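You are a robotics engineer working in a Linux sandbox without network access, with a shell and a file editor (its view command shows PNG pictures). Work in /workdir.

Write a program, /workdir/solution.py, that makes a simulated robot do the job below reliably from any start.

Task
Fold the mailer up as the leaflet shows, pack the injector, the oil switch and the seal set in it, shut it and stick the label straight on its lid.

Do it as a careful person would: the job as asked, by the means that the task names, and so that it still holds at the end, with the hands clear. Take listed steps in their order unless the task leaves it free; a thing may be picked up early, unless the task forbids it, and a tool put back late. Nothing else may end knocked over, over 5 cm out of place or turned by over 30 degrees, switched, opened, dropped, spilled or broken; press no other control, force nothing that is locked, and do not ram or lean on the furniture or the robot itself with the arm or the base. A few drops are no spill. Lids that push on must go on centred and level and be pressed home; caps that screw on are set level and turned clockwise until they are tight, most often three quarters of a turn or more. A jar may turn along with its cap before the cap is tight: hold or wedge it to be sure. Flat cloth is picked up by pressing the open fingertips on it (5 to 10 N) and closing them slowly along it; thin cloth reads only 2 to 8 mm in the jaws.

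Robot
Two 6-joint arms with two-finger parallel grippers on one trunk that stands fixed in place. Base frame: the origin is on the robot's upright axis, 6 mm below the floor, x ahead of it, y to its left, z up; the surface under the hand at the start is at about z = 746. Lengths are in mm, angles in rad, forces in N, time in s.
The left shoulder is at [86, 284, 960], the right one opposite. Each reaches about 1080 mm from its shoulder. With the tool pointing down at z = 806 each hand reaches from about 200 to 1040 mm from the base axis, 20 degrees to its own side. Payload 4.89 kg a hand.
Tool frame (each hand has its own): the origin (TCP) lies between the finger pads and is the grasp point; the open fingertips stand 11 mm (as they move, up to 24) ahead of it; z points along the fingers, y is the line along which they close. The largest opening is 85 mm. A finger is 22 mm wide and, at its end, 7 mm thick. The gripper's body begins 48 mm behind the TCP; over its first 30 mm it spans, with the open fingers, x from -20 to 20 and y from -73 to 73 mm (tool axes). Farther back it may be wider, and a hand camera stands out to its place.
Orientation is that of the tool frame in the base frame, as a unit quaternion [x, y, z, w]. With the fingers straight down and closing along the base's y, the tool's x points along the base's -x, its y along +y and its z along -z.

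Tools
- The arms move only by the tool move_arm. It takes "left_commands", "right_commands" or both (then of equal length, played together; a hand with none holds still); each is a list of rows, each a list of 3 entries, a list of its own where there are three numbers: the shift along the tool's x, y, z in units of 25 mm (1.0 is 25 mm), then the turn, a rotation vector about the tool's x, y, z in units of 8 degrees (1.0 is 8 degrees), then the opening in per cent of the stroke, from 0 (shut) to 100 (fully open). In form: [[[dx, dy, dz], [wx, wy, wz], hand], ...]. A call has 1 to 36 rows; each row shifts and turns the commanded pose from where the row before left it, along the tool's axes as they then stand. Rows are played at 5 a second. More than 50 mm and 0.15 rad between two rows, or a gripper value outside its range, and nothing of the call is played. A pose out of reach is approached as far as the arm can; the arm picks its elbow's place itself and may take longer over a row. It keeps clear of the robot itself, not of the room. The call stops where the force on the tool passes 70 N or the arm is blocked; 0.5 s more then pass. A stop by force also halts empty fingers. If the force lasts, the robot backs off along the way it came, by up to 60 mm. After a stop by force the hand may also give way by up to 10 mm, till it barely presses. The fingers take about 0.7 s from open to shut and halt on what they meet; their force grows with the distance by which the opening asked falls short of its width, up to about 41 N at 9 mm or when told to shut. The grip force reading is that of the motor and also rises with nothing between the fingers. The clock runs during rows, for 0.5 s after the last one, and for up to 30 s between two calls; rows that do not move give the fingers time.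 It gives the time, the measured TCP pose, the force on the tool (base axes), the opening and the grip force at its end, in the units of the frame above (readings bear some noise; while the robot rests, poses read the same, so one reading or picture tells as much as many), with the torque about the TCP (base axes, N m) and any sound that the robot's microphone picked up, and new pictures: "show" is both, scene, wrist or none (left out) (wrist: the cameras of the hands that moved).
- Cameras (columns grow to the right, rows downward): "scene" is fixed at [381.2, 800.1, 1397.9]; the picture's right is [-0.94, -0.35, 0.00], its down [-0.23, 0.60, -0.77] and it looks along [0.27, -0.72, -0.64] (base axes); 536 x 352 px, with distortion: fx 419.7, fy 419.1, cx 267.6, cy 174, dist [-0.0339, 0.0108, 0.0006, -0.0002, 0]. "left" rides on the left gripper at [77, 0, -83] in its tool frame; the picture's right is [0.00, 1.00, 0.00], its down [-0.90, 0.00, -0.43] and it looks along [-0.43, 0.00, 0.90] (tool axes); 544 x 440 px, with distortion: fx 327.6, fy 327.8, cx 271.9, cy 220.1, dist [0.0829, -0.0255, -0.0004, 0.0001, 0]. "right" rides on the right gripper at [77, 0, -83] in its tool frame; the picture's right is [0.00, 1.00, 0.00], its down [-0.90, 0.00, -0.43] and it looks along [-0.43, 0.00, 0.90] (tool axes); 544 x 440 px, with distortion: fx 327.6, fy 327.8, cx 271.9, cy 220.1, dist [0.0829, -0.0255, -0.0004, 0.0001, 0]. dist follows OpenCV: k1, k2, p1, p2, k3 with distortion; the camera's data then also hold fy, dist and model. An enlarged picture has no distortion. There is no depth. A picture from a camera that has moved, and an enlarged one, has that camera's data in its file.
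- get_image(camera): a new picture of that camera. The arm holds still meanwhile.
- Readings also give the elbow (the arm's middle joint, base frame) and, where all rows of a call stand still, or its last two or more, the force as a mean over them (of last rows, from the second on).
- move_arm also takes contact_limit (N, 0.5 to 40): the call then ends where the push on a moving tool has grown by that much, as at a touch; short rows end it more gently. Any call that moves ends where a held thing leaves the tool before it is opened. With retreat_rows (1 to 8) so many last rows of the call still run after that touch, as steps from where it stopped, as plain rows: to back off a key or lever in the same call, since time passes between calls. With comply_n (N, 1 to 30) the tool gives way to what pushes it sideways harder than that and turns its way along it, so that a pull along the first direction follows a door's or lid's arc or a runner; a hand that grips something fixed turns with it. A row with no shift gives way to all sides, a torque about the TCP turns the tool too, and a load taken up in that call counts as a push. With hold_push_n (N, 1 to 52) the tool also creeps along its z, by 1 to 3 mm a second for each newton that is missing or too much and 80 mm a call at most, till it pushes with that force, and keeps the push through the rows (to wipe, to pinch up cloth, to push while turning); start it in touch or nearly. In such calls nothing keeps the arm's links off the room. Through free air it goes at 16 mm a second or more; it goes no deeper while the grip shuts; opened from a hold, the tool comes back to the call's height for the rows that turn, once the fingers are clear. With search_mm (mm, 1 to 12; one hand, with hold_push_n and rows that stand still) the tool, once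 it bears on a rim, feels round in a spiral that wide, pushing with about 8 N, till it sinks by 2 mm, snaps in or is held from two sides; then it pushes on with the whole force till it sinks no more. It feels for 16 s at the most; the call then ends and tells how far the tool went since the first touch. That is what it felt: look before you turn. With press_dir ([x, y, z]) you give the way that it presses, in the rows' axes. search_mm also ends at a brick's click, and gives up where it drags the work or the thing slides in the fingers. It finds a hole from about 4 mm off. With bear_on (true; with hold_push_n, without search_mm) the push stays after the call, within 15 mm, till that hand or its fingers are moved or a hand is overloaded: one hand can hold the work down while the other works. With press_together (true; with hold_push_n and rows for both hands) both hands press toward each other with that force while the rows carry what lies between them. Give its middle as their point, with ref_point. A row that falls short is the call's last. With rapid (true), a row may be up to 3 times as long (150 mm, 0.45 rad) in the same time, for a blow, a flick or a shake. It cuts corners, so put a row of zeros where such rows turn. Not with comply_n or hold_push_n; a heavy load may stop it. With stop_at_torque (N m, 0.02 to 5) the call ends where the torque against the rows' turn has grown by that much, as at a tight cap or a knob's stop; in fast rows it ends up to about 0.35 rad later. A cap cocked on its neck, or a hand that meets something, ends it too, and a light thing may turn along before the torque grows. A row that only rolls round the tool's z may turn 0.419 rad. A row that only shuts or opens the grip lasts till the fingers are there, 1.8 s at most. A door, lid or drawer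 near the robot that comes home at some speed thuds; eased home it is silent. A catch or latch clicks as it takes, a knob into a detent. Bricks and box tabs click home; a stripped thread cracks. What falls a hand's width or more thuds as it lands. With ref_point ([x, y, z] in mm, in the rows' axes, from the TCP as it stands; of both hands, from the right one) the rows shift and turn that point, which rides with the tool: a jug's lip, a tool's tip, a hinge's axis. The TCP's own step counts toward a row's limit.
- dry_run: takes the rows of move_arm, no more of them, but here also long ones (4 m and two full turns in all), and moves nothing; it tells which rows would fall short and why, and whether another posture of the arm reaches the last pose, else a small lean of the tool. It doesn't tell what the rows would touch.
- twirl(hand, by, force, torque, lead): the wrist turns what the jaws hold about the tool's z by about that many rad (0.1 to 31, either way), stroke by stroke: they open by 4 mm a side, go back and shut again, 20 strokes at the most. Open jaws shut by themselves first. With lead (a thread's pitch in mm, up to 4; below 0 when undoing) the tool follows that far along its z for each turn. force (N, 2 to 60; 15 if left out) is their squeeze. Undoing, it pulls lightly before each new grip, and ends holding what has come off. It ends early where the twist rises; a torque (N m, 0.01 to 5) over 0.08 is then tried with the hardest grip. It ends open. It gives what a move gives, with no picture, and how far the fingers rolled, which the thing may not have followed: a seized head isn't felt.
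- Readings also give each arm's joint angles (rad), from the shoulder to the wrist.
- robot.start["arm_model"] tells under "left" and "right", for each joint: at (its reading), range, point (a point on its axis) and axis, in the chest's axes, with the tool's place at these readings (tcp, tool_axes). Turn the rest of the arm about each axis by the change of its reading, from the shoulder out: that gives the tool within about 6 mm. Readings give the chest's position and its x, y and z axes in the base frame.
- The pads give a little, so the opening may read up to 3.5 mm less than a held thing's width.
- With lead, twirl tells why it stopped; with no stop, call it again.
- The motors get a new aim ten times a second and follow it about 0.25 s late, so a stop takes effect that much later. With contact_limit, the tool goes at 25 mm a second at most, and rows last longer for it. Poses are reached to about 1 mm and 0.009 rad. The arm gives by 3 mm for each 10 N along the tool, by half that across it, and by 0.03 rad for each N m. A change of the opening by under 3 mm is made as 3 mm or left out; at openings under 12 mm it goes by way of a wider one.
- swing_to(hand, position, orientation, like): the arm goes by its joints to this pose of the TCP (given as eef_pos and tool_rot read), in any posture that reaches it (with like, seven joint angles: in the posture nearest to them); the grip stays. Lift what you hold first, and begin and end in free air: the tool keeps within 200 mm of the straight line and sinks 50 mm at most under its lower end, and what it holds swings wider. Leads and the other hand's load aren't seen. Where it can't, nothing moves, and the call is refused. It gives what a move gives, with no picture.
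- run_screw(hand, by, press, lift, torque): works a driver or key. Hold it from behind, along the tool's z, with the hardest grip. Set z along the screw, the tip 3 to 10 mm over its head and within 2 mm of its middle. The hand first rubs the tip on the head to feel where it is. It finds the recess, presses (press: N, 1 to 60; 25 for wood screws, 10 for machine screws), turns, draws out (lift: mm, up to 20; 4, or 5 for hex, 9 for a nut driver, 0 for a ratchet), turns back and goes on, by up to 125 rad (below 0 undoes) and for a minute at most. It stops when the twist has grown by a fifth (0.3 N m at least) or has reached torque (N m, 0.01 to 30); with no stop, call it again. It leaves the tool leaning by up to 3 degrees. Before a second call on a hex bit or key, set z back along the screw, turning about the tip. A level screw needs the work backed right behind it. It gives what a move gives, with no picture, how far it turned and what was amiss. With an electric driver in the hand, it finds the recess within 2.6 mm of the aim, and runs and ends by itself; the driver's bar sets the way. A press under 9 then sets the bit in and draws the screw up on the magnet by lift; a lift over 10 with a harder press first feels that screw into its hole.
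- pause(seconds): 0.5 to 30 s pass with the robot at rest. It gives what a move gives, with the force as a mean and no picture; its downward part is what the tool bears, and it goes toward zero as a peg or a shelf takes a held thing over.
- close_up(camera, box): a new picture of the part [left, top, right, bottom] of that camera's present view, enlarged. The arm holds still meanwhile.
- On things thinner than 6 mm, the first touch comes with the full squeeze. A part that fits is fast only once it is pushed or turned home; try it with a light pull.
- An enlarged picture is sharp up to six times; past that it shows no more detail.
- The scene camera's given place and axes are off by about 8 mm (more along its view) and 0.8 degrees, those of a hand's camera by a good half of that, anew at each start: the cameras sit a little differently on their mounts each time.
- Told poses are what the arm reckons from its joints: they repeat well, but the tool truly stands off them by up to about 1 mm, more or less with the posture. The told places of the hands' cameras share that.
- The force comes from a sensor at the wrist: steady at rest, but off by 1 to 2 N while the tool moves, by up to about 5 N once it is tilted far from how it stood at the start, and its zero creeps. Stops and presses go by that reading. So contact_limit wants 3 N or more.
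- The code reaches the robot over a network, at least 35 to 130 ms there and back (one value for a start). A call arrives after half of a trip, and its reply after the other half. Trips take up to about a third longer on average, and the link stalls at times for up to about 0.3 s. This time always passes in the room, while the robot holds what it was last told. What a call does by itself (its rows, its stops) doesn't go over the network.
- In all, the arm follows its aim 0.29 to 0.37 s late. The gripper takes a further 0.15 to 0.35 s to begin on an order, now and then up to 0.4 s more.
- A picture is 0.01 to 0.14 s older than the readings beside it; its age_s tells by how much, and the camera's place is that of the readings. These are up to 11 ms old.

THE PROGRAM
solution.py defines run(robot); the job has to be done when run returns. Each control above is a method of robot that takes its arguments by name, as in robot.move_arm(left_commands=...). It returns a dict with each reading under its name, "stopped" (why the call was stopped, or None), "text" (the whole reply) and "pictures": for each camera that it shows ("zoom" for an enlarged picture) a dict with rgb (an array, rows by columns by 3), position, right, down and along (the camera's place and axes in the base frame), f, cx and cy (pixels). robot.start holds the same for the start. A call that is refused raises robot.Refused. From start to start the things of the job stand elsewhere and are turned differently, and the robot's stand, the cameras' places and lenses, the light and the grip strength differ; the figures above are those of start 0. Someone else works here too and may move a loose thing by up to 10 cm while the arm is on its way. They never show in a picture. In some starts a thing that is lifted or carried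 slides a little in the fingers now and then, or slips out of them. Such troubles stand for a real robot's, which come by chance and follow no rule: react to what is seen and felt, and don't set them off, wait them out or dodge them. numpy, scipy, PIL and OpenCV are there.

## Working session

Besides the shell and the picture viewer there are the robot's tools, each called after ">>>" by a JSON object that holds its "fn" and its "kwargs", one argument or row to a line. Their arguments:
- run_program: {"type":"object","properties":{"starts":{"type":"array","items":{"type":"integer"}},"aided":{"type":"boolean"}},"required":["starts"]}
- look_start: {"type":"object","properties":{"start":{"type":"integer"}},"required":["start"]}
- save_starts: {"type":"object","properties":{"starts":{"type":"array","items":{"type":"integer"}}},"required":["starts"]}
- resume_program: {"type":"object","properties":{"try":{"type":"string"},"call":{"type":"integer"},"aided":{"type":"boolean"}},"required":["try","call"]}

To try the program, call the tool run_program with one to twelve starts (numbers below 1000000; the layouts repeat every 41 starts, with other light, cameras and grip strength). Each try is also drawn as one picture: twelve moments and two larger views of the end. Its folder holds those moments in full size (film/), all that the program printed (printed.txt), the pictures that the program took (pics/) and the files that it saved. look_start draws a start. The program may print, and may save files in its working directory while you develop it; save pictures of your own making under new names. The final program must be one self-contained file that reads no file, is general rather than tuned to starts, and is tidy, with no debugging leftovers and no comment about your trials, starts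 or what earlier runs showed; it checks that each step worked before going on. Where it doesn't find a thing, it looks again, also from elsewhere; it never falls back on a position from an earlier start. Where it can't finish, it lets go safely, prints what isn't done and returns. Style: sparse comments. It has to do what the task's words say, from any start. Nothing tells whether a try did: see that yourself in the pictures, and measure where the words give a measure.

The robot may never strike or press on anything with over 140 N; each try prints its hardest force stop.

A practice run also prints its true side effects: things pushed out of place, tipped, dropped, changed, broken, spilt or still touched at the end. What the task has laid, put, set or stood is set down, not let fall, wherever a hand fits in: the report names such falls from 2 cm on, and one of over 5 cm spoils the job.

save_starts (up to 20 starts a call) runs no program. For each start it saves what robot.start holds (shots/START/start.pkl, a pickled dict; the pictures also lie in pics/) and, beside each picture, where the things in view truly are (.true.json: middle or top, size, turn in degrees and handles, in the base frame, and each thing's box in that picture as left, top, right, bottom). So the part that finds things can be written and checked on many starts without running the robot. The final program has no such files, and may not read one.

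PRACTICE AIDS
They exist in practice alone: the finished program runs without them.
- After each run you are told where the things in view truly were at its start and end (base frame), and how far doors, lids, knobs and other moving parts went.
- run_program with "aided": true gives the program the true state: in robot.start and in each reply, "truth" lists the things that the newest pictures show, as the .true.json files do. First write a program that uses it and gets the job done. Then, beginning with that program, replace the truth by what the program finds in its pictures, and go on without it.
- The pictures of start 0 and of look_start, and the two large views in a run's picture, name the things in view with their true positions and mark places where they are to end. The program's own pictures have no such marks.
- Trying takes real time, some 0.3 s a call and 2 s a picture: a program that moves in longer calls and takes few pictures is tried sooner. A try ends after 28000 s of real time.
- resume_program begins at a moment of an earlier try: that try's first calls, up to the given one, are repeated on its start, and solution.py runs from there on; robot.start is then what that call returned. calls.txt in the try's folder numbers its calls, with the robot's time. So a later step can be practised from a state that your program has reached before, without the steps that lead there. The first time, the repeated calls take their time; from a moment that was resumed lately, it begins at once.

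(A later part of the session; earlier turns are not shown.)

>>> {"fn": "run_program", "kwargs": {
  "starts": [410,411,412,413,414,415,416,417,419,420,421,422]
}}

```text
start 410: the program ran to its end; ended at 692 s after 290 calls; force stops 1, the hardest at 70 N; side effects: none; picture: runs/077_start410/film.png
truly, at the start (base frame, mm): mailer middle [641.0, 50.0, 746.0], turned -84.0 degrees; injector middle [866.0, 302.0, 756.0], turned -101.0 degrees; mailer inside top [645.0, 50.0, 748.0], turned -84.0 degrees; oil switch middle [706.0, 466.0, 761.0], turned 77.0 degrees; seal set middle [565.0, 402.0, 756.0], turned -169.0 degrees; label middle [681.0, -267.0, 820.0], turned -83.0 degrees; mailer left inner wall middle [620.0, 250.0, 746.0], turned to 0.0 degrees (shut 90.0, open 0.0); mailer left wall top middle [623.0, 216.0, 746.0], turned to 0.0 degrees (shut 90.0, open 0.0); mailer left outer wall middle [627.0, 183.0, 746.0], turned to 0.0 degrees (shut 90.0, open 0.0); mailer left front ear middle [537.0, 167.0, 746.0], turned to -0.0 degrees (shut 90.0, open 0.0); mailer right front ear middle [564.0, -87.0, 746.0], turned to -0.0 degrees (shut 90.0, open 0.0); mailer left back ear middle [718.0, 186.0, 746.0], turned to 0.0 degrees (shut 90.0, open 0.0); mailer front wall middle [550.0, 40.0, 746.0], turned to 0.0 degrees (shut 90.0, open 0.0); mailer right outer wall middle [655.0, -84.0, 746.0], turned to 0.0 degrees (shut 90.0, open 0.0); mailer right wall top middle [659.0, -117.0, 746.0], turned to 0.0 degrees (shut 90.0, open 0.0); mailer right inner wall middle [662.0, -151.0, 746.0], turned to 0.0 degrees (shut 90.0, open 0.0)
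truly, at the end (base frame, mm): label middle [628.0, 15.0, 807.0], turned -90.0 degrees; mailer right wall top middle [625.0, -66.0, 807.0], turned to 90.0 degrees (shut 90.0, open 0.0); mailer left wall top middle [624.0, 135.0, 807.0], turned to 93.8 degrees (shut 90.0, open 0.0); mailer right lid wing middle [626.0, -56.0, 782.0], turned to 92.8 degrees (shut 90.0, open 0.0); mailer right outer wall middle [625.0, -69.0, 777.0], turned to 89.5 degrees (shut 90.0, open 0.0); mailer left lid wing middle [625.0, 126.0, 782.0], turned to 91.9 degrees (shut 90.0, open 0.0); mailer left outer wall middle [624.0, 138.0, 777.0], turned to 89.6 degrees (shut 90.0, open 0.0); mailer right inner wall middle [625.0, -62.0, 777.0], turned to 89.3 degrees (shut 90.0, open 0.0); mailer left inner wall middle [624.0, 131.0, 777.0], turned to 85.6 degrees (shut 90.0, open 0.0); mailer lid middle [626.0, 35.0, 805.0], turned to 91.5 degrees (shut 90.0, open 0.0); label feeder middle [717.0, -262.0, 782.0], turned -83.0 degrees; mailer front wall middle [563.0, 34.0, 776.0], turned to 89.4 degrees (shut 90.0, open 0.0); mailer tuck flap middle [566.0, 34.0, 775.0], turned to 88.1 degrees (shut 90.0, open 0.0); mailer back wall middle [686.0, 35.0, 777.0], turned to 90.7 degrees (shut 90.0, open 0.0)
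truly, parts that move: mailer left inner wall turns from 90 (shut) to 0 (open) degrees: 0 at the start, 0 to 109.7 on the way, 85.6 at the end; mailer left wall top turns from 90 (shut) to 0 (open) degrees: 0 at the start, 0 to 98.2 on the way, 93.8 at the end; mailer left outer wall turns from 90 (shut) to 0 (open) degrees: 0 at the start, 0 to 90.4 on the way, 89.6 at the end; mailer left front ear turns from 90 (shut) to 0 (open) degrees: -0 at the start, -27.9 to 153.8 on the way, 89.5 at the end; mailer right front ear turns from 90 (shut) to 0 (open) degrees: -0 at the start, -27.9 to 154.1 on the way, 89.5 at the end; mailer left back ear turns from 90 (shut) to 0 (open) degrees: 0 at the start, -38.9 to 154.9 on the way, 89.6 at the end; mailer front wall turns from 90 (shut) to 0 (open) degrees: 0 at the start, -0.2 to 146.9 on the way, 89.4 at the end; mailer right outer wall turns from 90 (shut) to 0 (open) degrees: 0 at the start, -0.2 to 90.8 on the way, 89.5 at the end
The mailer is folded, packed, shut and labelled.

start 411: the program ran to its end; ended at 704 s after 316 calls; force stops 0; side effects: none; picture: runs/077_start411/film.png
truly, at the start (base frame, mm): mailer middle [692.0, -164.0, 747.0], turned -131.0 degrees; injector middle [944.0, 180.0, 756.0], turned -68.0 degrees; mailer inside top [695.0, -167.0, 748.0], turned -131.0 degrees; oil switch middle [758.0, 341.0, 761.0], turned 47.0 degrees; seal set middle [708.0, 181.0, 756.0], turned -27.0 degrees; label middle [693.0, -453.0, 820.0], turned -123.0 degrees; mailer right outer wall middle [604.0, -266.0, 747.0], turned to 0.0 degrees (shut 90.0, open 0.0); mailer right back ear middle [678.0, -320.0, 747.0], turned to 0.0 degrees (shut 90.0, open 0.0); mailer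 right wall top middle [582.0, -292.0, 747.0], turned to 0.0 degrees (shut 90.0, open 0.0); mailer back wall middle [762.0, -224.0, 747.0], turned to -0.0 degrees (shut 90.0, open 0.0); mailer right inner wall middle [561.0, -317.0, 747.0], turned to 0.0 degrees (shut 90.0, open 0.0); mailer right front ear middle [540.0, -202.0, 747.0], turned to -0.0 degrees (shut 90.0, open 0.0); mailer right lid wing middle [756.0, -371.0, 747.0], turned to 0.0 degrees (shut 90.0, open 0.0); mailer front wall middle [622.0, -105.0, 747.0], turned to 0.0 degrees (shut 90.0, open 0.0); mailer lid middle [830.0, -283.0, 747.0], turned to -0.0 degrees (shut 90.0, open 0.0); label feeder middle [724.0, -473.0, 783.0], turned -123.0 degrees
truly, at the end (base frame, mm): label middle [626.0, -57.0, 807.0], turned -93.0 degrees; mailer right wall top middle [620.0, -136.0, 808.0], turned to 87.5 degrees (shut 90.0, open 0.0); mailer left wall top middle [631.0, 64.0, 808.0], turned to 94.0 degrees (shut 90.0, open 0.0); mailer right lid wing middle [621.0, -127.0, 783.0], turned to 92.5 degrees (shut 90.0, open 0.0); mailer left lid wing middle [631.0, 55.0, 783.0], turned to 90.9 degrees (shut 90.0, open 0.0); mailer right outer wall middle [619.0, -140.0, 778.0], turned to 89.6 degrees (shut 90.0, open 0.0); mailer left outer wall middle [631.0, 67.0, 778.0], turned to 89.6 degrees (shut 90.0, open 0.0); mailer right inner wall middle [620.0, -132.0, 778.0], turned to 91.8 degrees (shut 90.0, open 0.0); mailer left inner wall middle [631.0, 60.0, 778.0], turned to 85.3 degrees (shut 90.0, open 0.0); mailer lid middle [626.0, -36.0, 806.0], turned to 91.5 degrees (shut 90.0, open 0.0); mailer front wall middle [564.0, -33.0, 777.0], turned to 89.5 degrees (shut 90.0, open 0.0); mailer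 tuck flap middle [567.0, -33.0, 776.0], turned to 88.1 degrees (shut 90.0, open 0.0); mailer back wall middle [686.0, -40.0, 778.0], turned to 90.7 degrees (shut 90.0, open 0.0); label feeder middle [724.0, -473.0, 783.0], turned -123.0 degrees
truly, parts that move: mailer right outer wall turns from 90 (shut) to 0 (open) degrees: 0 at the start, 0 to 90.5 on the way, 89.6 at the end; mailer right back ear turns from 90 (shut) to 0 (open) degrees: 0 at the start, -26.3 to 151.3 on the way, 89.5 at the end; mailer right wall top turns from 90 (shut) to 0 (open) degrees: 0 at the start, -0.5 to 92.9 on the way, 87.5 at the end; mailer back wall turns from 90 (shut) to 0 (open) degrees: -0 at the start, -1 to 147.1 on the way, 90.7 at the end; mailer right inner wall turns from 90 (shut) to 0 (open) degrees: 0 at the start, 0 to 117.5 on the way, 91.8 at the end; mailer right front ear turns from 90 (shut) to 0 (open) degrees: -0 at the start, -35.8 to 154 on the way, 89.5 at the end; mailer right lid wing turns from 90 (shut) to 0 (open) degrees: 0 at the start, 0 to 156.9 on the way, 92.5 at the end; mailer front wall turns from 90 (shut) to 0 (open) degrees: 0 at the start, -2.5 to 148.8 on the way, 89.5 at the end
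The mailer is folded, packed, shut and labelled.

start 412: the program ran to its end; ended at 679 s after 294 calls; force stops 0; side effects: none; picture: runs/077_start412/film.png
truly, at the start (base frame, mm): mailer middle [715.0, 6.0, 749.0], turned -156.0 degrees; injector middle [722.0, 340.0, 758.0], turned -135.0 degrees; mailer inside top [717.0, 2.0, 750.0], turned -156.0 degrees; oil switch middle [499.0, 153.0, 763.0], turned 175.0 degrees; seal set middle [562.0, 248.0, 758.0], turned -53.0 degrees; label middle [690.0, -412.0, 822.0], turned -90.0 degrees; label feeder middle [727.0, -412.0, 785.0], turned -90.0 degrees; mailer right lid wing middle [684.0, -209.0, 749.0], turned to 0.0 degrees (shut 90.0, open 0.0); mailer tuck flap middle [823.0, -241.0, 749.0], turned to -0.0 degrees (shut 90.0, open 0.0); mailer right back ear middle [635.0, -128.0, 749.0], turned to 0.0 degrees (shut 90.0, open 0.0); mailer lid middle [788.0, -162.0, 749.0], turned to -0.0 degrees (shut 90.0, open 0.0); mailer back wall middle [752.0, -79.0, 749.0], turned to -0.0 degrees (shut 90.0, open 0.0); mailer right wall top middle [561.0, -62.0, 749.0], turned to 0.0 degrees (shut 90.0, open 0.0); mailer right outer wall middle [593.0, -48.0, 749.0], turned to 0.0 degrees (shut 90.0, open 0.0); mailer right inner wall middle [531.0, -75.0, 749.0], turned to 0.0 degrees (shut 90.0, open 0.0); mailer left lid wing middle [894.0, -117.0, 749.0], turned to 0.0 degrees (shut 90.0, open 0.0)
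truly, at the end (base frame, mm): label middle [629.0, -51.0, 809.0], turned -90.0 degrees; mailer right wall top middle [626.0, -130.0, 810.0], turned to 88.4 degrees (shut 90.0, open 0.0); mailer left wall top middle [625.0, 70.0, 809.0], turned to 93.8 degrees (shut 90.0, open 0.0); mailer right lid wing middle [626.0, -122.0, 785.0], turned to 91.7 degrees (shut 90.0, open 0.0); mailer left lid wing middle [626.0, 61.0, 785.0], turned to 93.3 degrees (shut 90.0, open 0.0); mailer left outer wall middle [625.0, 73.0, 779.0], turned to 89.6 degrees (shut 90.0, open 0.0); mailer right outer wall middle [626.0, -134.0, 779.0], turned to 89.5 degrees (shut 90.0, open 0.0); mailer right inner wall middle [626.0, -127.0, 780.0], turned to 91.0 degrees (shut 90.0, open 0.0); mailer left inner wall middle [625.0, 66.0, 779.0], turned to 85.6 degrees (shut 90.0, open 0.0); mailer lid middle [626.0, -30.0, 807.0], turned to 91.5 degrees (shut 90.0, open 0.0); mailer front wall middle [564.0, -31.0, 779.0], turned to 89.4 degrees (shut 90.0, open 0.0); mailer tuck flap middle [567.0, -31.0, 778.0], turned to 88.1 degrees (shut 90.0, open 0.0); mailer back wall middle [687.0, -30.0, 779.0], turned to 90.7 degrees (shut 90.0, open 0.0); label feeder middle [727.0, -413.0, 785.0], turned -90.0 degrees
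truly, parts that move: mailer right lid wing turns from 90 (shut) to 0 (open) degrees: 0 at the start, 0 to 155.7 on the way, 91.7 at the end; mailer tuck flap turns from 90 (shut) to 0 (open) degrees: -0 at the start, -0.1 to 118.4 on the way, 88.1 at the end; mailer right back ear turns from 90 (shut) to 0 (open) degrees: 0 at the start, -19.8 to 152.3 on the way, 89.5 at the end; mailer lid turns from 90 (shut) to 0 (open) degrees: -0 at the start, -2.9 to 91.5 on the way, 91.5 at the end; mailer back wall turns from 90 (shut) to 0 (open) degrees: -0 at the start, -0.7 to 144.8 on the way, 90.7 at the end; mailer right wall top turns from 90 (shut) to 0 (open) degrees: 0 at the start, -0.5 to 94 on the way, 88.4 at the end; mailer right outer wall turns from 90 (shut) to 0 (open) degrees: 0 at the start, -0.2 to 90.4 on the way, 89.5 at the end; mailer right inner wall turns from 90 (shut) to 0 (open) degrees: 0 at the start, 0 to 121.2 on the way, 91 at the end
The mailer is folded, packed, shut and labelled.

start 413: the program ran to its end; ended at 666 s after 303 calls; force stops 0; side effects: none; picture: runs/077_start413/film.png
truly, at the start (base frame, mm): mailer middle [613.0, -18.0, 748.0], turned -107.0 degrees; injector middle [785.0, 256.0, 758.0], turned 30.0 degrees; mailer inside top [617.0, -19.0, 750.0], turned -107.0 degrees; oil switch middle [559.0, 213.0, 763.0], turned -14.0 degrees; seal set middle [574.0, 391.0, 758.0], turned -157.0 degrees; label middle [824.0, -319.0, 822.0], turned -78.0 degrees; mailer right outer wall middle [573.0, -145.0, 748.0], turned to 0.0 degrees (shut 90.0, open 0.0); mailer right wall top middle [563.0, -178.0, 748.0], turned to 0.0 degrees (shut 90.0, open 0.0); mailer right back ear middle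 [662.0, -166.0, 748.0], turned to 0.0 degrees (shut 90.0, open 0.0); mailer right inner wall middle [553.0, -210.0, 748.0], turned to 0.0 degrees (shut 90.0, open 0.0); mailer right front ear middle [489.0, -112.0, 748.0], turned to -0.0 degrees (shut 90.0, open 0.0); mailer back wall middle [701.0, -45.0, 748.0], turned to -0.0 degrees (shut 90.0, open 0.0); mailer right lid wing middle [754.0, -182.0, 748.0], turned to 0.0 degrees (shut 90.0, open 0.0); mailer front wall middle [526.0, 10.0, 748.0], turned to 0.0 degrees (shut 90.0, open 0.0); mailer lid middle [787.0, -72.0, 748.0], turned to -0.0 degrees (shut 90.0, open 0.0); mailer left outer wall middle [653.0, 110.0, 748.0], turned to 0.0 degrees (shut 90.0, open 0.0)
truly, at the end (base frame, mm): label middle [625.0, -53.0, 809.0], turned -90.0 degrees; mailer right wall top middle [623.0, -132.0, 810.0], turned to 87.7 degrees (shut 90.0, open 0.0); mailer left wall top middle [624.0, 68.0, 809.0], turned to 93.8 degrees (shut 90.0, open 0.0); mailer right lid wing middle [623.0, -123.0, 784.0], turned to 92.2 degrees (shut 90.0, open 0.0); mailer left lid wing middle [624.0, 60.0, 784.0], turned to 91.1 degrees (shut 90.0, open 0.0); mailer right outer wall middle [623.0, -136.0, 779.0], turned to 89.6 degrees (shut 90.0, open 0.0); mailer left outer wall middle [624.0, 72.0, 779.0], turned to 89.6 degrees (shut 90.0, open 0.0); mailer right inner wall middle [623.0, -128.0, 780.0], turned to 91.6 degrees (shut 90.0, open 0.0); mailer left inner wall middle [624.0, 64.0, 779.0], turned to 85.6 degrees (shut 90.0, open 0.0); mailer lid middle [624.0, -32.0, 807.0], turned to 91.5 degrees (shut 90.0, open 0.0); mailer front wall middle [561.0, -32.0, 779.0], turned to 89.5 degrees (shut 90.0, open 0.0); mailer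 tuck flap middle [565.0, -32.0, 778.0], turned to 88.1 degrees (shut 90.0, open 0.0); mailer back wall middle [684.0, -32.0, 779.0], turned to 90.7 degrees (shut 90.0, open 0.0); label feeder middle [861.0, -311.0, 784.0], turned -78.0 degrees
truly, parts that move: mailer right outer wall turns from 90 (shut) to 0 (open) degrees: 0 at the start, 0 to 90.8 on the way, 89.6 at the end; mailer right wall top turns from 90 (shut) to 0 (open) degrees: 0 at the start, -0.5 to 92.6 on the way, 87.7 at the end; mailer right back ear turns from 90 (shut) to 0 (open) degrees: 0 at the start, -24.6 to 152.6 on the way, 89.5 at the end; mailer right inner wall turns from 90 (shut) to 0 (open) degrees: 0 at the start, 0 to 118.4 on the way, 91.6 at the end; mailer right front ear turns from 90 (shut) to 0 (open) degrees: -0 at the start, -24.8 to 152.2 on the way, 89.5 at the end; mailer back wall turns from 90 (shut) to 0 (open) degrees: -0 at the start, -0.8 to 146.6 on the way, 90.7 at the end; mailer right lid wing turns from 90 (shut) to 0 (open) degrees: 0 at the start, 0 to 156.4 on the way, 92.2 at the end; mailer front wall turns from 90 (shut) to 0 (open) degrees: 0 at the start, -0.2 to 145.2 on the way, 89.5 at the end
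The mailer is folded, packed, shut and labelled.

start 414: the program ran to its end; ended at 707 s after 312 calls; force stops 0; side effects: none; picture: runs/077_start414/film.png
truly, at the start (base frame, mm): mailer middle [757.0, 99.0, 750.0], turned -152.0 degrees; injector middle [741.0, 344.0, 760.0], turned 57.0 degrees; mailer inside top [759.0, 96.0, 752.0], turned -152.0 degrees; oil switch middle [844.0, 409.0, 765.0], turned -112.0 degrees; seal set middle [710.0, 467.0, 760.0], turned -131.0 degrees; label middle [675.0, -270.0, 824.0], turned -115.0 degrees; mailer right inner wall middle [580.0, 5.0, 750.0], turned to 0.0 degrees (shut 90.0, open 0.0); mailer right wall top middle [609.0, 21.0, 750.0], turned to 0.0 degrees (shut 90.0, open 0.0); mailer right back ear middle [687.0, -41.0, 750.0], turned to 0.0 degrees (shut 90.0, open 0.0); mailer right outer wall middle [639.0, 36.0, 750.0], turned to 0.0 degrees (shut 90.0, open 0.0); mailer front wall middle [714.0, 180.0, 750.0], turned to 0.0 degrees (shut 90.0, open 0.0); mailer left front ear middle [828.0, 239.0, 750.0], turned to -0.0 degrees (shut 90.0, open 0.0); mailer right lid wing middle [742.0, -117.0, 750.0], turned to 0.0 degrees (shut 90.0, open 0.0); mailer right front ear middle [602.0, 120.0, 750.0], turned to -0.0 degrees (shut 90.0, open 0.0); label feeder middle [709.0, -286.0, 786.0], turned -115.0 degrees; mailer back wall middle [801.0, 18.0, 750.0], turned to -0.0 degrees (shut 90.0, open 0.0)
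truly, at the end (base frame, mm): label middle [632.0, 15.0, 811.0], turned -93.0 degrees; mailer left wall top middle [633.0, 137.0, 811.0], turned to 93.0 degrees (shut 90.0, open 0.0); mailer right wall top middle [625.0, -63.0, 812.0], turned to 86.6 degrees (shut 90.0, open 0.0); mailer left lid wing middle [633.0, 128.0, 786.0], turned to 92.3 degrees (shut 90.0, open 0.0); mailer left outer wall middle [633.0, 140.0, 781.0], turned to 89.6 degrees (shut 90.0, open 0.0); mailer right lid wing middle [626.0, -55.0, 786.0], turned to 91.8 degrees (shut 90.0, open 0.0); mailer right outer wall middle [625.0, -67.0, 781.0], turned to 89.6 degrees (shut 90.0, open 0.0); mailer left inner wall middle [633.0, 133.0, 781.0], turned to 86.3 degrees (shut 90.0, open 0.0); mailer right inner wall middle [625.0, -60.0, 782.0], turned to 92.7 degrees (shut 90.0, open 0.0); mailer lid middle [630.0, 37.0, 809.0], turned to 91.5 degrees (shut 90.0, open 0.0); label feeder middle [709.0, -286.0, 786.0], turned -115.0 degrees; mailer front wall middle [567.0, 39.0, 781.0], turned to 89.5 degrees (shut 90.0, open 0.0); mailer tuck flap middle [570.0, 39.0, 780.0], turned to 88.1 degrees (shut 90.0, open 0.0); mailer back wall middle [690.0, 34.0, 781.0], turned to 90.7 degrees (shut 90.0, open 0.0)
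truly, parts that move: mailer right inner wall turns from 90 (shut) to 0 (open) degrees: 0 at the start, 0 to 116.8 on the way, 92.7 at the end; mailer right wall top turns from 90 (shut) to 0 (open) degrees: 0 at the start, -0.4 to 92.3 on the way, 86.6 at the end; mailer right back ear turns from 90 (shut) to 0 (open) degrees: 0 at the start, -23.7 to 155.8 on the way, 89.6 at the end; mailer right outer wall turns from 90 (shut) to 0 (open) degrees: 0 at the start, -0.1 to 90.4 on the way, 89.6 at the end; mailer front wall turns from 90 (shut) to 0 (open) degrees: 0 at the start, -0.2 to 146.2 on the way, 89.5 at the end; mailer left front ear turns from 90 (shut) to 0 (open) degrees: -0 at the start, -27.6 to 153.6 on the way, 89.5 at the end; mailer right lid wing turns from 90 (shut) to 0 (open) degrees: 0 at the start, 0 to 155.7 on the way, 91.8 at the end; mailer right front ear turns from 90 (shut) to 0 (open) degrees: -0 at the start, -27.6 to 150.8 on the way, 89.5 at the end
The mailer is folded, packed, shut and labelled.

start 415: the program ran to its end; ended at 692 s after 304 calls; force stops 0; side effects: none; picture: runs/077_start415/film.png
truly, at the start (base frame, mm): mailer middle [795.0, -22.0, 746.0], turned 174.0 degrees; injector middle [588.0, 161.0, 755.0], turned -29.0 degrees; mailer inside top [794.0, -26.0, 747.0], turned 174.0 degrees; oil switch middle [780.0, 264.0, 760.0], turned 146.0 degrees; seal set middle [630.0, 272.0, 755.0], turned -148.0 degrees; label middle [664.0, -491.0, 819.0], turned -59.0 degrees; mailer right lid wing middle [662.0, -193.0, 746.0], turned to 0.0 degrees (shut 90.0, open 0.0); mailer right back ear middle [659.0, -99.0, 746.0], turned to 0.0 degrees (shut 90.0, open 0.0); mailer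 tuck flap middle [767.0, -290.0, 746.0], turned to -0.0 degrees (shut 90.0, open 0.0); mailer lid middle [776.0, -203.0, 746.0], turned to -0.0 degrees (shut 90.0, open 0.0); label feeder middle [696.0, -472.0, 782.0], turned -59.0 degrees; mailer right inner wall middle [595.0, -1.0, 746.0], turned to 0.0 degrees (shut 90.0, open 0.0); mailer right wall top middle [628.0, -5.0, 746.0], turned to 0.0 degrees (shut 90.0, open 0.0); mailer back wall middle [785.0, -114.0, 746.0], turned to -0.0 degrees (shut 90.0, open 0.0); mailer right outer wall middle [662.0, -8.0, 746.0], turned to 0.0 degrees (shut 90.0, open 0.0); mailer right front ear middle [677.0, 81.0, 746.0], turned to -0.0 degrees (shut 90.0, open 0.0)
truly, at the end (base frame, mm): label middle [621.0, -60.0, 806.0], turned -93.0 degrees; mailer right wall top middle [614.0, -141.0, 807.0], turned to 87.2 degrees (shut 90.0, open 0.0); mailer left wall top middle [626.0, 59.0, 807.0], turned to 93.1 degrees (shut 90.0, open 0.0); mailer right lid wing middle [615.0, -132.0, 782.0], turned to 92.1 degrees (shut 90.0, open 0.0); mailer right outer wall middle [614.0, -144.0, 777.0], turned to 89.6 degrees (shut 90.0, open 0.0); mailer left lid wing middle [626.0, 50.0, 782.0], turned to 92.8 degrees (shut 90.0, open 0.0); mailer left outer wall middle [626.0, 62.0, 777.0], turned to 89.6 degrees (shut 90.0, open 0.0); mailer right inner wall middle [614.0, -137.0, 777.0], turned to 92.1 degrees (shut 90.0, open 0.0); mailer left inner wall middle [626.0, 55.0, 776.0], turned to 86.2 degrees (shut 90.0, open 0.0); mailer lid middle [621.0, -41.0, 804.0], turned to 91.5 degrees (shut 90.0, open 0.0); mailer front wall middle [558.0, -37.0, 776.0], turned to 89.4 degrees (shut 90.0, open 0.0); mailer tuck flap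 middle [562.0, -37.0, 775.0], turned to 88.1 degrees (shut 90.0, open 0.0); mailer back wall middle [681.0, -44.0, 776.0], turned to 90.7 degrees (shut 90.0, open 0.0); label feeder middle [696.0, -472.0, 782.0], turned -59.0 degrees
truly, parts that move: mailer right lid wing turns from 90 (shut) to 0 (open) degrees: 0 at the start, 0 to 156.2 on the way, 92.1 at the end; mailer right back ear turns from 90 (shut) to 0 (open) degrees: 0 at the start, -16.2 to 153.9 on the way, 89.5 at the end; mailer tuck flap turns from 90 (shut) to 0 (open) degrees: -0 at the start, -0 to 118 on the way, 88.1 at the end; mailer lid turns from 90 (shut) to 0 (open) degrees: -0 at the start, -3.1 to 91.5 on the way, 91.5 at the end; mailer right inner wall turns from 90 (shut) to 0 (open) degrees: 0 at the start, 0 to 121.7 on the way, 92.1 at the end; mailer right wall top turns from 90 (shut) to 0 (open) degrees: 0 at the start, -0.6 to 93.2 on the way, 87.2 at the end; mailer back wall turns from 90 (shut) to 0 (open) degrees: -0 at the start, -0.7 to 143.4 on the way, 90.7 at the end; mailer right outer wall turns from 90 (shut) to 0 (open) degrees: 0 at the start, -0.1 to 90.4 on the way, 89.6 at the end
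The mailer is folded, packed, shut and labelled.

start 416: the program ran to its end; ended at 748 s after 321 calls; force stops 0; side effects: none; picture: runs/077_start416/film.png
truly, at the start (base frame, mm): mailer middle [741.0, -132.0, 746.0], turned 31.0 degrees; injector middle [992.0, 178.0, 756.0], turned -123.0 degrees; mailer inside top [739.0, -129.0, 748.0], turned 31.0 degrees; oil switch middle [597.0, 342.0, 761.0], turned -74.0 degrees; seal set middle [808.0, 332.0, 756.0], turned 127.0 degrees; label middle [916.0, -393.0, 820.0], turned -67.0 degrees; mailer left outer wall middle [626.0, -202.0, 746.0], turned to -0.0 degrees (shut 90.0, open 0.0); mailer left wall top middle [597.0, -219.0, 746.0], turned to 0.0 degrees (shut 90.0, open 0.0); mailer left front ear middle [679.0, -276.0, 746.0], turned to -0.0 degrees (shut 90.0, open 0.0); mailer left inner wall middle [569.0, -237.0, 746.0], turned to 0.0 degrees (shut 90.0, open 0.0); mailer left back ear middle [585.0, -121.0, 746.0], turned to 0.0 degrees (shut 90.0, open 0.0); mailer front wall middle [788.0, -211.0, 746.0], turned to 0.0 degrees (shut 90.0, open 0.0); mailer back wall middle [693.0, -54.0, 746.0], turned to -0.0 degrees (shut 90.0, open 0.0); mailer left lid wing middle [548.0, -35.0, 746.0], turned to 0.0 degrees (shut 90.0, open 0.0); mailer lid middle [646.0, 24.0, 746.0], turned to -0.0 degrees (shut 90.0, open 0.0); mailer right outer wall middle [855.0, -63.0, 746.0], turned to 0.0 degrees (shut 90.0, open 0.0)
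truly, at the end (base frame, mm): label middle [652.0, -46.0, 807.0], turned -84.0 degrees; mailer right wall top middle [658.0, -126.0, 807.0], turned to 86.8 degrees (shut 90.0, open 0.0); mailer left wall top middle [638.0, 73.0, 807.0], turned to 94.1 degrees (shut 90.0, open 0.0); mailer right lid wing middle [657.0, -118.0, 782.0], turned to 90.8 degrees (shut 90.0, open 0.0); mailer left lid wing middle [640.0, 64.0, 782.0], turned to 93.2 degrees (shut 90.0, open 0.0); mailer left outer wall middle [638.0, 77.0, 777.0], turned to 89.6 degrees (shut 90.0, open 0.0); mailer right outer wall middle [658.0, -129.0, 777.0], turned to 89.6 degrees (shut 90.0, open 0.0); mailer right inner wall middle [657.0, -122.0, 777.0], turned to 92.5 degrees (shut 90.0, open 0.0); mailer left inner wall middle [639.0, 70.0, 777.0], turned to 85.2 degrees (shut 90.0, open 0.0); mailer lid middle [649.0, -26.0, 805.0], turned to 91.5 degrees (shut 90.0, open 0.0); mailer front wall middle [587.0, -32.0, 776.0], turned to 89.5 degrees (shut 90.0, open 0.0); mailer tuck flap middle [590.0, -32.0, 775.0], turned to 88.1 degrees (shut 90.0, open 0.0); mailer back wall middle [709.0, -20.0, 777.0], turned to 90.7 degrees (shut 90.0, open 0.0); label feeder middle [950.0, -379.0, 782.0], turned -67.0 degrees
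truly, parts that move: mailer left outer wall turns from 90 (shut) to 0 (open) degrees: -0 at the start, -0.1 to 90.4 on the way, 89.6 at the end; mailer left wall top turns from 90 (shut) to 0 (open) degrees: 0 at the start, 0 to 99.4 on the way, 94.1 at the end; mailer left front ear turns from 90 (shut) to 0 (open) degrees: -0 at the start, -27.9 to 154.9 on the way, 89.5 at the end; mailer left inner wall turns from 90 (shut) to 0 (open) degrees: 0 at the start, 0 to 96.9 on the way, 85.2 at the end; mailer left back ear turns from 90 (shut) to 0 (open) degrees: 0 at the start, -17.1 to 154.3 on the way, 89.6 at the end; mailer front wall turns from 90 (shut) to 0 (open) degrees: 0 at the start, -0.1 to 146.7 on the way, 89.5 at the end; mailer back wall turns from 90 (shut) to 0 (open) degrees: -0 at the start, -0.7 to 143.7 on the way, 90.7 at the end; mailer left lid wing turns from 90 (shut) to 0 (open) degrees: 0 at the start, 0 to 157.9 on the way, 93.2 at the end
The mailer is folded, packed, shut and labelled.

start 417: the program ran to its end; ended at 688 s after 301 calls; force stops 0; side effects: none; picture: runs/077_start417/film.png
truly, at the start (base frame, mm): mailer middle [789.0, 49.0, 748.0], turned 86.0 degrees; injector middle [711.0, 389.0, 758.0], turned 178.0 degrees; mailer inside top [785.0, 50.0, 750.0], turned 86.0 degrees; oil switch middle [586.0, 382.0, 763.0], turned 171.0 degrees; seal set middle [740.0, 491.0, 758.0], turned -129.0 degrees; label middle [806.0, -295.0, 822.0], turned -72.0 degrees; mailer left back ear middle [690.0, -72.0, 748.0], turned to 0.0 degrees (shut 90.0, open 0.0); mailer left lid wing middle [598.0, -53.0, 748.0], turned to 0.0 degrees (shut 90.0, open 0.0); mailer left inner wall middle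 [776.0, -151.0, 748.0], turned to 0.0 degrees (shut 90.0, open 0.0); mailer left wall top middle [778.0, -118.0, 748.0], turned to 0.0 degrees (shut 90.0, open 0.0); mailer left outer wall middle [780.0, -84.0, 748.0], turned to 0.0 degrees (shut 90.0, open 0.0); label feeder middle [842.0, -284.0, 784.0], turned -72.0 degrees; mailer lid middle [606.0, 61.0, 748.0], turned to -0.0 degrees (shut 90.0, open 0.0); mailer back wall middle [697.0, 55.0, 748.0], turned to -0.0 degrees (shut 90.0, open 0.0); mailer tuck flap middle [520.0, 67.0, 748.0], turned to -0.0 degrees (shut 90.0, open 0.0); mailer left front ear middle [871.0, -83.0, 748.0], turned to -0.0 degrees (shut 90.0, open 0.0)
truly, at the end (base frame, mm): label middle [626.0, -34.0, 809.0], turned -90.0 degrees; mailer left wall top middle [621.0, 87.0, 809.0], turned to 93.7 degrees (shut 90.0, open 0.0); mailer right wall top middle [622.0, -114.0, 809.0], turned to 87.8 degrees (shut 90.0, open 0.0); mailer left lid wing middle [622.0, 77.0, 784.0], turned to 92.6 degrees (shut 90.0, open 0.0); mailer right lid wing middle [622.0, -105.0, 784.0], turned to 92.0 degrees (shut 90.0, open 0.0); mailer left outer wall middle [621.0, 90.0, 779.0], turned to 89.6 degrees (shut 90.0, open 0.0); mailer right outer wall middle [622.0, -117.0, 779.0], turned to 89.6 degrees (shut 90.0, open 0.0); mailer right inner wall middle [622.0, -110.0, 780.0], turned to 91.6 degrees (shut 90.0, open 0.0); mailer left inner wall middle [621.0, 83.0, 779.0], turned to 85.6 degrees (shut 90.0, open 0.0); mailer lid middle [622.0, -14.0, 807.0], turned to 91.5 degrees (shut 90.0, open 0.0); mailer front wall middle [560.0, -14.0, 779.0], turned to 89.5 degrees (shut 90.0, open 0.0); mailer tuck flap middle [563.0, -14.0, 778.0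], turned to 88.1 degrees (shut 90.0, open 0.0); mailer back wall middle [683.0, -13.0, 779.0], turned to 90.7 degrees (shut 90.0, open 0.0); label feeder middle [842.0, -284.0, 784.0], turned -72.0 degrees
truly, parts that move: mailer left back ear turns from 90 (shut) to 0 (open) degrees: 0 at the start, -25.1 to 151.9 on the way, 89.6 at the end; mailer left lid wing turns from 90 (shut) to 0 (open) degrees: 0 at the start, 0 to 157.2 on the way, 92.6 at the end; mailer left inner wall turns from 90 (shut) to 0 (open) degrees: 0 at the start, 0 to 110.2 on the way, 85.6 at the end; mailer left wall top turns from 90 (shut) to 0 (open) degrees: 0 at the start, 0 to 99.3 on the way, 93.7 at the end; mailer left outer wall turns from 90 (shut) to 0 (open) degrees: 0 at the start, 0 to 90.4 on the way, 89.6 at the end; mailer lid turns from 90 (shut) to 0 (open) degrees: -0 at the start, -2.7 to 91.5 on the way, 91.5 at the end; mailer back wall turns from 90 (shut) to 0 (open) degrees: -0 at the start, -1.1 to 146.8 on the way, 90.7 at the end; mailer tuck flap turns from 90 (shut) to 0 (open) degrees: -0 at the start, -0 to 118.6 on the way, 88.1 at the end
The mailer is folded, packed, shut and labelled.

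start 419: the program ran to its end; ended at 644 s after 285 calls; force stops 0; side effects: none; picture: runs/077_start419/film.png
truly, at the start (base frame, mm): mailer middle [652.0, 2.0, 740.0], turned -66.0 degrees; injector middle [808.0, 305.0, 749.0], turned -83.0 degrees; mailer inside top [656.0, 4.0, 741.0], turned -66.0 degrees; oil switch middle [740.0, 407.0, 754.0], turned -178.0 degrees; seal set middle [632.0, 293.0, 749.0], turned -1.0 degrees; label middle [946.0, -324.0, 813.0], turned -107.0 degrees; mailer right front ear middle [621.0, -151.0, 740.0], turned to -0.0 degrees (shut 90.0, open 0.0); mailer front wall middle [568.0, -35.0, 740.0], turned to 0.0 degrees (shut 90.0, open 0.0); mailer right outer wall middle [707.0, -120.0, 740.0], turned to 0.0 degrees (shut 90.0, open 0.0); mailer right wall top middle [721.0, -151.0, 740.0], turned to 0.0 degrees (shut 90.0, open 0.0); mailer right inner wall middle [734.0, -181.0, 740.0], turned to 0.0 degrees (shut 90.0, open 0.0); mailer left front ear middle [517.0, 82.0, 740.0], turned to -0.0 degrees (shut 90.0, open 0.0); mailer left inner wall middle [570.0, 186.0, 740.0], turned to 0.0 degrees (shut 90.0, open 0.0); mailer right back ear middle [787.0, -77.0, 740.0], turned to 0.0 degrees (shut 90.0, open 0.0); mailer back wall middle [736.0, 40.0, 740.0], turned to -0.0 degrees (shut 90.0, open 0.0); mailer left outer wall middle [597.0, 125.0, 740.0], turned to 0.0 degrees (shut 90.0, open 0.0)
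truly, at the end (base frame, mm): label middle [628.0, -41.0, 800.0], turned -85.0 degrees; mailer left wall top middle [616.0, 80.0, 801.0], turned to 93.8 degrees (shut 90.0, open 0.0); mailer right wall top middle [634.0, -120.0, 801.0], turned to 86.9 degrees (shut 90.0, open 0.0); mailer left lid wing middle [617.0, 71.0, 776.0], turned to 92.0 degrees (shut 90.0, open 0.0); mailer right lid wing middle [633.0, -111.0, 776.0], turned to 91.6 degrees (shut 90.0, open 0.0); mailer left outer wall middle [615.0, 83.0, 771.0], turned to 89.6 degrees (shut 90.0, open 0.0); mailer right outer wall middle [634.0, -123.0, 771.0], turned to 89.6 degrees (shut 90.0, open 0.0); mailer right inner wall middle [633.0, -116.0, 771.0], turned to 92.4 degrees (shut 90.0, open 0.0); mailer left inner wall middle [616.0, 76.0, 771.0], turned to 85.5 degrees (shut 90.0, open 0.0); mailer lid middle [625.0, -20.0, 799.0], turned to 91.5 degrees (shut 90.0, open 0.0); mailer front wall middle [563.0, -26.0, 770.0], turned to 89.5 degrees (shut 90.0, open 0.0); mailer tuck flap middle [566.0, -25.0, 769.0], turned to 88.1 degrees (shut 90.0, open 0.0); mailer back wall middle [686.0, -14.0, 771.0], turned to 90.7 degrees (shut 90.0, open 0.0)
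truly, parts that move: mailer right front ear turns from 90 (shut) to 0 (open) degrees: -0 at the start, -22.7 to 152.7 on the way, 89.5 at the end; mailer front wall turns from 90 (shut) to 0 (open) degrees: 0 at the start, -0.2 to 144.5 on the way, 89.5 at the end; mailer right outer wall turns from 90 (shut) to 0 (open) degrees: 0 at the start, -0.1 to 90.5 on the way, 89.6 at the end; mailer right wall top turns from 90 (shut) to 0 (open) degrees: 0 at the start, -0.5 to 92.7 on the way, 86.9 at the end; mailer right inner wall turns from 90 (shut) to 0 (open) degrees: 0 at the start, 0 to 121.2 on the way, 92.4 at the end; mailer left front ear turns from 90 (shut) to 0 (open) degrees: -0 at the start, -22.7 to 155.6 on the way, 89.5 at the end; mailer left inner wall turns from 90 (shut) to 0 (open) degrees: 0 at the start, 0 to 107.5 on the way, 85.5 at the end; mailer right back ear turns from 90 (shut) to 0 (open) degrees: 0 at the start, -21 to 152.2 on the way, 89.5 at the end
The mailer is folded, packed, shut and labelled.

start 420: the program ran to its end; ended at 674 s after 294 calls; force stops 0; side effects: none; picture: runs/077_start420/film.png
truly, at the start (base frame, mm): mailer middle [668.0, -44.0, 745.0], turned -104.0 degrees; injector middle [840.0, 235.0, 755.0], turned 79.0 degrees; mailer inside top [672.0, -45.0, 747.0], turned -104.0 degrees; oil switch middle [685.0, 316.0, 760.0], turned -26.0 degrees; seal set middle [518.0, 190.0, 755.0], turned 28.0 degrees; label middle [666.0, -387.0, 819.0], turned -115.0 degrees; label feeder middle [699.0, -402.0, 781.0], turned -115.0 degrees; mailer right inner wall middle [620.0, -239.0, 745.0], turned to 0.0 degrees (shut 90.0, open 0.0); mailer right wall top middle [628.0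, -207.0, 745.0], turned to 0.0 degrees (shut 90.0, open 0.0); mailer right back ear middle [726.0, -189.0, 745.0], turned to 0.0 degrees (shut 90.0, open 0.0); mailer right outer wall middle [636.0, -174.0, 745.0], turned to 0.0 degrees (shut 90.0, open 0.0); mailer right lid wing middle [819.0, -199.0, 745.0], turned to 0.0 degrees (shut 90.0, open 0.0); mailer left inner wall middle [717.0, 151.0, 745.0], turned to 0.0 degrees (shut 90.0, open 0.0); mailer left wall top middle [709.0, 119.0, 745.0], turned to 0.0 degrees (shut 90.0, open 0.0); mailer left front ear middle [611.0, 101.0, 745.0], turned to -0.0 degrees (shut 90.0, open 0.0); mailer right front ear middle [550.0, -146.0, 745.0], turned to -0.0 degrees (shut 90.0, open 0.0)
truly, at the end (base frame, mm): label middle [628.0, -34.0, 806.0], turned -85.0 degrees; mailer left wall top middle [614.0, 88.0, 806.0], turned to 92.9 degrees (shut 90.0, open 0.0); mailer right wall top middle [632.0, -111.0, 806.0], turned to 85.2 degrees (shut 90.0, open 0.0); mailer left lid wing middle [616.0, 79.0, 781.0], turned to 92.7 degrees (shut 90.0, open 0.0); mailer right lid wing middle [632.0, -103.0, 781.0], turned to 91.2 degrees (shut 90.0, open 0.0); mailer left outer wall middle [614.0, 92.0, 776.0], turned to 89.6 degrees (shut 90.0, open 0.0); mailer right outer wall middle [633.0, -115.0, 776.0], turned to 89.6 degrees (shut 90.0, open 0.0); mailer right inner wall middle [632.0, -108.0, 777.0], turned to 94.1 degrees (shut 90.0, open 0.0); mailer left inner wall middle [614.0, 84.0, 776.0], turned to 86.5 degrees (shut 90.0, open 0.0); mailer lid middle [624.0, -11.0, 804.0], turned to 91.5 degrees (shut 90.0, open 0.0); mailer front wall middle [562.0, -17.0, 775.0], turned to 89.5 degrees (shut 90.0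, open 0.0); mailer tuck flap middle [565.0, -17.0, 774.0], turned to 88.1 degrees (shut 90.0, open 0.0); mailer back wall middle [684.0, -6.0, 776.0], turned to 90.7 degrees (shut 90.0, open 0.0); label feeder middle [699.0, -402.0, 781.0], turned -115.0 degrees
truly, parts that move: mailer right inner wall turns from 90 (shut) to 0 (open) degrees: 0 at the start, 0 to 120.6 on the way, 94.1 at the end; mailer right wall top turns from 90 (shut) to 0 (open) degrees: 0 at the start, -0.6 to 91.9 on the way, 85.2 at the end; mailer right back ear turns from 90 (shut) to 0 (open) degrees: 0 at the start, -23.9 to 151 on the way, 89.6 at the end; mailer right outer wall turns from 90 (shut) to 0 (open) degrees: 0 at the start, 0 to 90.8 on the way, 89.6 at the end; mailer right lid wing turns from 90 (shut) to 0 (open) degrees: 0 at the start, 0 to 154.9 on the way, 91.2 at the end; mailer left inner wall turns from 90 (shut) to 0 (open) degrees: 0 at the start, 0 to 109.3 on the way, 86.5 at the end; mailer left wall top turns from 90 (shut) to 0 (open) degrees: 0 at the start, 0 to 98.5 on the way, 92.9 at the end; mailer left front ear turns from 90 (shut) to 0 (open) degrees: -0 at the start, -20.2 to 156.3 on the way, 89.5 at the end
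The mailer is folded, packed, shut and labelled.

start 421: the program ran to its end; ended at 726 s after 317 calls; force stops 0; side effects: none; picture: runs/077_start421/film.png
truly, at the start (base frame, mm): mailer middle [678.0, -28.0, 743.0], turned -159.0 degrees; injector middle [776.0, 283.0, 753.0], turned -3.0 degrees; mailer inside top [680.0, -32.0, 745.0], turned -159.0 degrees; oil switch middle [661.0, 188.0, 758.0], turned -123.0 degrees; seal set middle [637.0, 370.0, 753.0], turned -152.0 degrees; label middle [790.0, -370.0, 817.0], turned -120.0 degrees; mailer right back ear middle [591.0, -158.0, 743.0], turned to 0.0 degrees (shut 90.0, open 0.0); mailer right wall top middle [521.0, -88.0, 743.0], turned to 0.0 degrees (shut 90.0, open 0.0); mailer right inner wall middle [490.0, -99.0, 743.0], turned to 0.0 degrees (shut 90.0, open 0.0); mailer right outer wall middle [553.0, -76.0, 743.0], turned to 0.0 degrees (shut 90.0, open 0.0); mailer right lid wing middle [636.0, -240.0, 743.0], turned to 0.0 degrees (shut 90.0, open 0.0); mailer right front ear middle [527.0, 12.0, 743.0], turned to -0.0 degrees (shut 90.0, open 0.0); mailer back wall middle [711.0, -114.0, 743.0], turned to -0.0 degrees (shut 90.0, open 0.0); mailer lid middle [743.0, -199.0, 743.0], turned to -0.0 degrees (shut 90.0, open 0.0); mailer front wall middle [646.0, 58.0, 743.0], turned to 0.0 degrees (shut 90.0, open 0.0); mailer tuck flap middle [773.0, -280.0, 743.0], turned to -0.0 degrees (shut 90.0, open 0.0)
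truly, at the end (base frame, mm): label middle [623.0, -66.0, 804.0], turned -96.0 degrees; mailer right wall top middle [613.0, -144.0, 804.0], turned to 88.6 degrees (shut 90.0, open 0.0); mailer left wall top middle [632.0, 55.0, 804.0], turned to 93.7 degrees (shut 90.0, open 0.0); mailer right lid wing middle [615.0, -135.0, 779.0], turned to 92.6 degrees (shut 90.0, open 0.0); mailer left lid wing middle [632.0, 46.0, 779.0], turned to 92.1 degrees (shut 90.0, open 0.0); mailer right outer wall middle [613.0, -148.0, 774.0], turned to 89.5 degrees (shut 90.0, open 0.0); mailer left outer wall middle [632.0, 59.0, 774.0], turned to 89.6 degrees (shut 90.0, open 0.0); mailer right inner wall middle [614.0, -140.0, 774.0], turned to 90.7 degrees (shut 90.0, open 0.0); mailer left inner wall middle [631.0, 52.0, 774.0], turned to 85.6 degrees (shut 90.0, open 0.0); mailer lid middle [623.0, -44.0, 802.0], turned to 91.5 degrees (shut 90.0, open 0.0); mailer front wall middle [561.0, -39.0, 774.0], turned to 89.5 degrees (shut 90.0, open 0.0); mailer tuck flap middle [564.0, -39.0, 773.0], turned to 88.1 degrees (shut 90.0, open 0.0); mailer back wall middle [683.0, -50.0, 774.0], turned to 90.7 degrees (shut 90.0, open 0.0); label feeder middle [822.0, -389.0, 779.0], turned -120.0 degrees
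truly, parts that move: mailer right back ear turns from 90 (shut) to 0 (open) degrees: 0 at the start, -19.1 to 151.7 on the way, 89.5 at the end; mailer right wall top turns from 90 (shut) to 0 (open) degrees: 0 at the start, -0.5 to 93.9 on the way, 88.6 at the end; mailer right inner wall turns from 90 (shut) to 0 (open) degrees: 0 at the start, 0 to 121.2 on the way, 90.7 at the end; mailer right outer wall turns from 90 (shut) to 0 (open) degrees: 0 at the start, -0.1 to 90.4 on the way, 89.5 at the end; mailer right lid wing turns from 90 (shut) to 0 (open) degrees: 0 at the start, 0 to 156.8 on the way, 92.6 at the end; mailer right front ear turns from 90 (shut) to 0 (open) degrees: -0 at the start, -23.6 to 152.3 on the way, 89.5 at the end; mailer back wall turns from 90 (shut) to 0 (open) degrees: -0 at the start, -0.6 to 144.5 on the way, 90.7 at the end; mailer lid turns from 90 (shut) to 0 (open) degrees: -0 at the start, -3.2 to 91.5 on the way, 91.5 at the end
The mailer is folded, packed, shut and labelled.

start 422: the program ran to its end; ended at 666 s after 289 calls; force stops 0; side effects: none; picture: runs/077_start422/film.png
truly, at the start (base frame, mm): mailer middle [729.0, -66.0, 734.0], turned -32.0 degrees; injector middle [888.0, 318.0, 744.0], turned -108.0 degrees; mailer inside top [731.0, -62.0, 736.0], turned -32.0 degrees; oil switch middle [678.0, 236.0, 749.0], turned 81.0 degrees; seal set middle [566.0, 433.0, 744.0], turned -56.0 degrees; label middle [622.0, -415.0, 808.0], turned -98.0 degrees; mailer left lid wing middle [730.0, 151.0, 734.0], turned to 0.0 degrees (shut 90.0, open 0.0); mailer left back ear middle [669.0, 79.0, 734.0], turned to 0.0 degrees (shut 90.0, open 0.0); mailer tuck flap middle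 [872.0, 162.0, 734.0], turned to -0.0 degrees (shut 90.0, open 0.0); mailer front wall middle [680.0, -144.0, 734.0], turned to 0.0 degrees (shut 90.0, open 0.0); mailer left front ear middle [573.0, -75.0, 734.0], turned to -0.0 degrees (shut 90.0, open 0.0); mailer lid middle [826.0, 89.0, 734.0], turned to -0.0 degrees (shut 90.0, open 0.0); mailer left outer wall middle [615.0, 5.0, 734.0], turned to 0.0 degrees (shut 90.0, open 0.0); mailer left wall top middle [587.0, 23.0, 734.0], turned to 0.0 degrees (shut 90.0, open 0.0); mailer left inner wall middle [559.0, 41.0, 734.0], turned to 0.0 degrees (shut 90.0, open 0.0); mailer right front ear middle [788.0, -210.0, 734.0], turned to -0.0 degrees (shut 90.0, open 0.0)
truly, at the end (base frame, mm): label middle [625.0, -69.0, 795.0], turned -96.0 degrees; mailer left wall top middle [634.0, 53.0, 795.0], turned to 93.6 degrees (shut 90.0, open 0.0); mailer right wall top middle [613.0, -147.0, 795.0], turned to 88.1 degrees (shut 90.0, open 0.0); mailer left lid wing middle [634.0, 43.0, 770.0], turned to 92.1 degrees (shut 90.0, open 0.0); mailer right lid wing middle [615.0, -138.0, 770.0], turned to 92.2 degrees (shut 90.0, open 0.0); mailer left outer wall middle [634.0, 56.0, 765.0], turned to 89.6 degrees (shut 90.0, open 0.0); mailer right outer wall middle [613.0, -150.0, 765.0], turned to 89.6 degrees (shut 90.0, open 0.0); mailer right inner wall middle [614.0, -143.0, 766.0], turned to 91.2 degrees (shut 90.0, open 0.0); mailer left inner wall middle [634.0, 49.0, 765.0], turned to 85.7 degrees (shut 90.0, open 0.0); mailer lid middle [624.0, -47.0, 793.0], turned to 91.5 degrees (shut 90.0, open 0.0); mailer front wall middle [562.0, -41.0, 765.0], turned to 89.5 degrees (shut 90.0, open 0.0); mailer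 tuck flap middle [565.0, -41.0, 764.0], turned to 88.1 degrees (shut 90.0, open 0.0); mailer back wall middle [684.0, -53.0, 765.0], turned to 90.7 degrees (shut 90.0, open 0.0); label feeder middle [659.0, -420.0, 770.0], turned -98.0 degrees
truly, parts that move: mailer left lid wing turns from 90 (shut) to 0 (open) degrees: 0 at the start, -0.3 to 156.3 on the way, 92.1 at the end; mailer left back ear turns from 90 (shut) to 0 (open) degrees: 0 at the start, -20.9 to 153.8 on the way, 89.6 at the end; mailer tuck flap turns from 90 (shut) to 0 (open) degrees: -0 at the start, -0.1 to 119.3 on the way, 88.1 at the end; mailer front wall turns from 90 (shut) to 0 (open) degrees: 0 at the start, -0.2 to 146.9 on the way, 89.5 at the end; mailer left front ear turns from 90 (shut) to 0 (open) degrees: -0 at the start, -27.9 to 153.8 on the way, 89.5 at the end; mailer lid turns from 90 (shut) to 0 (open) degrees: -0 at the start, -2.5 to 91.5 on the way, 91.5 at the end; mailer left outer wall turns from 90 (shut) to 0 (open) degrees: 0 at the start, 0 to 90.4 on the way, 89.6 at the end; mailer left wall top turns from 90 (shut) to 0 (open) degrees: 0 at the start, 0 to 98.6 on the way, 93.6 at the end
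The mailer is folded, packed, shut and labelled.
```

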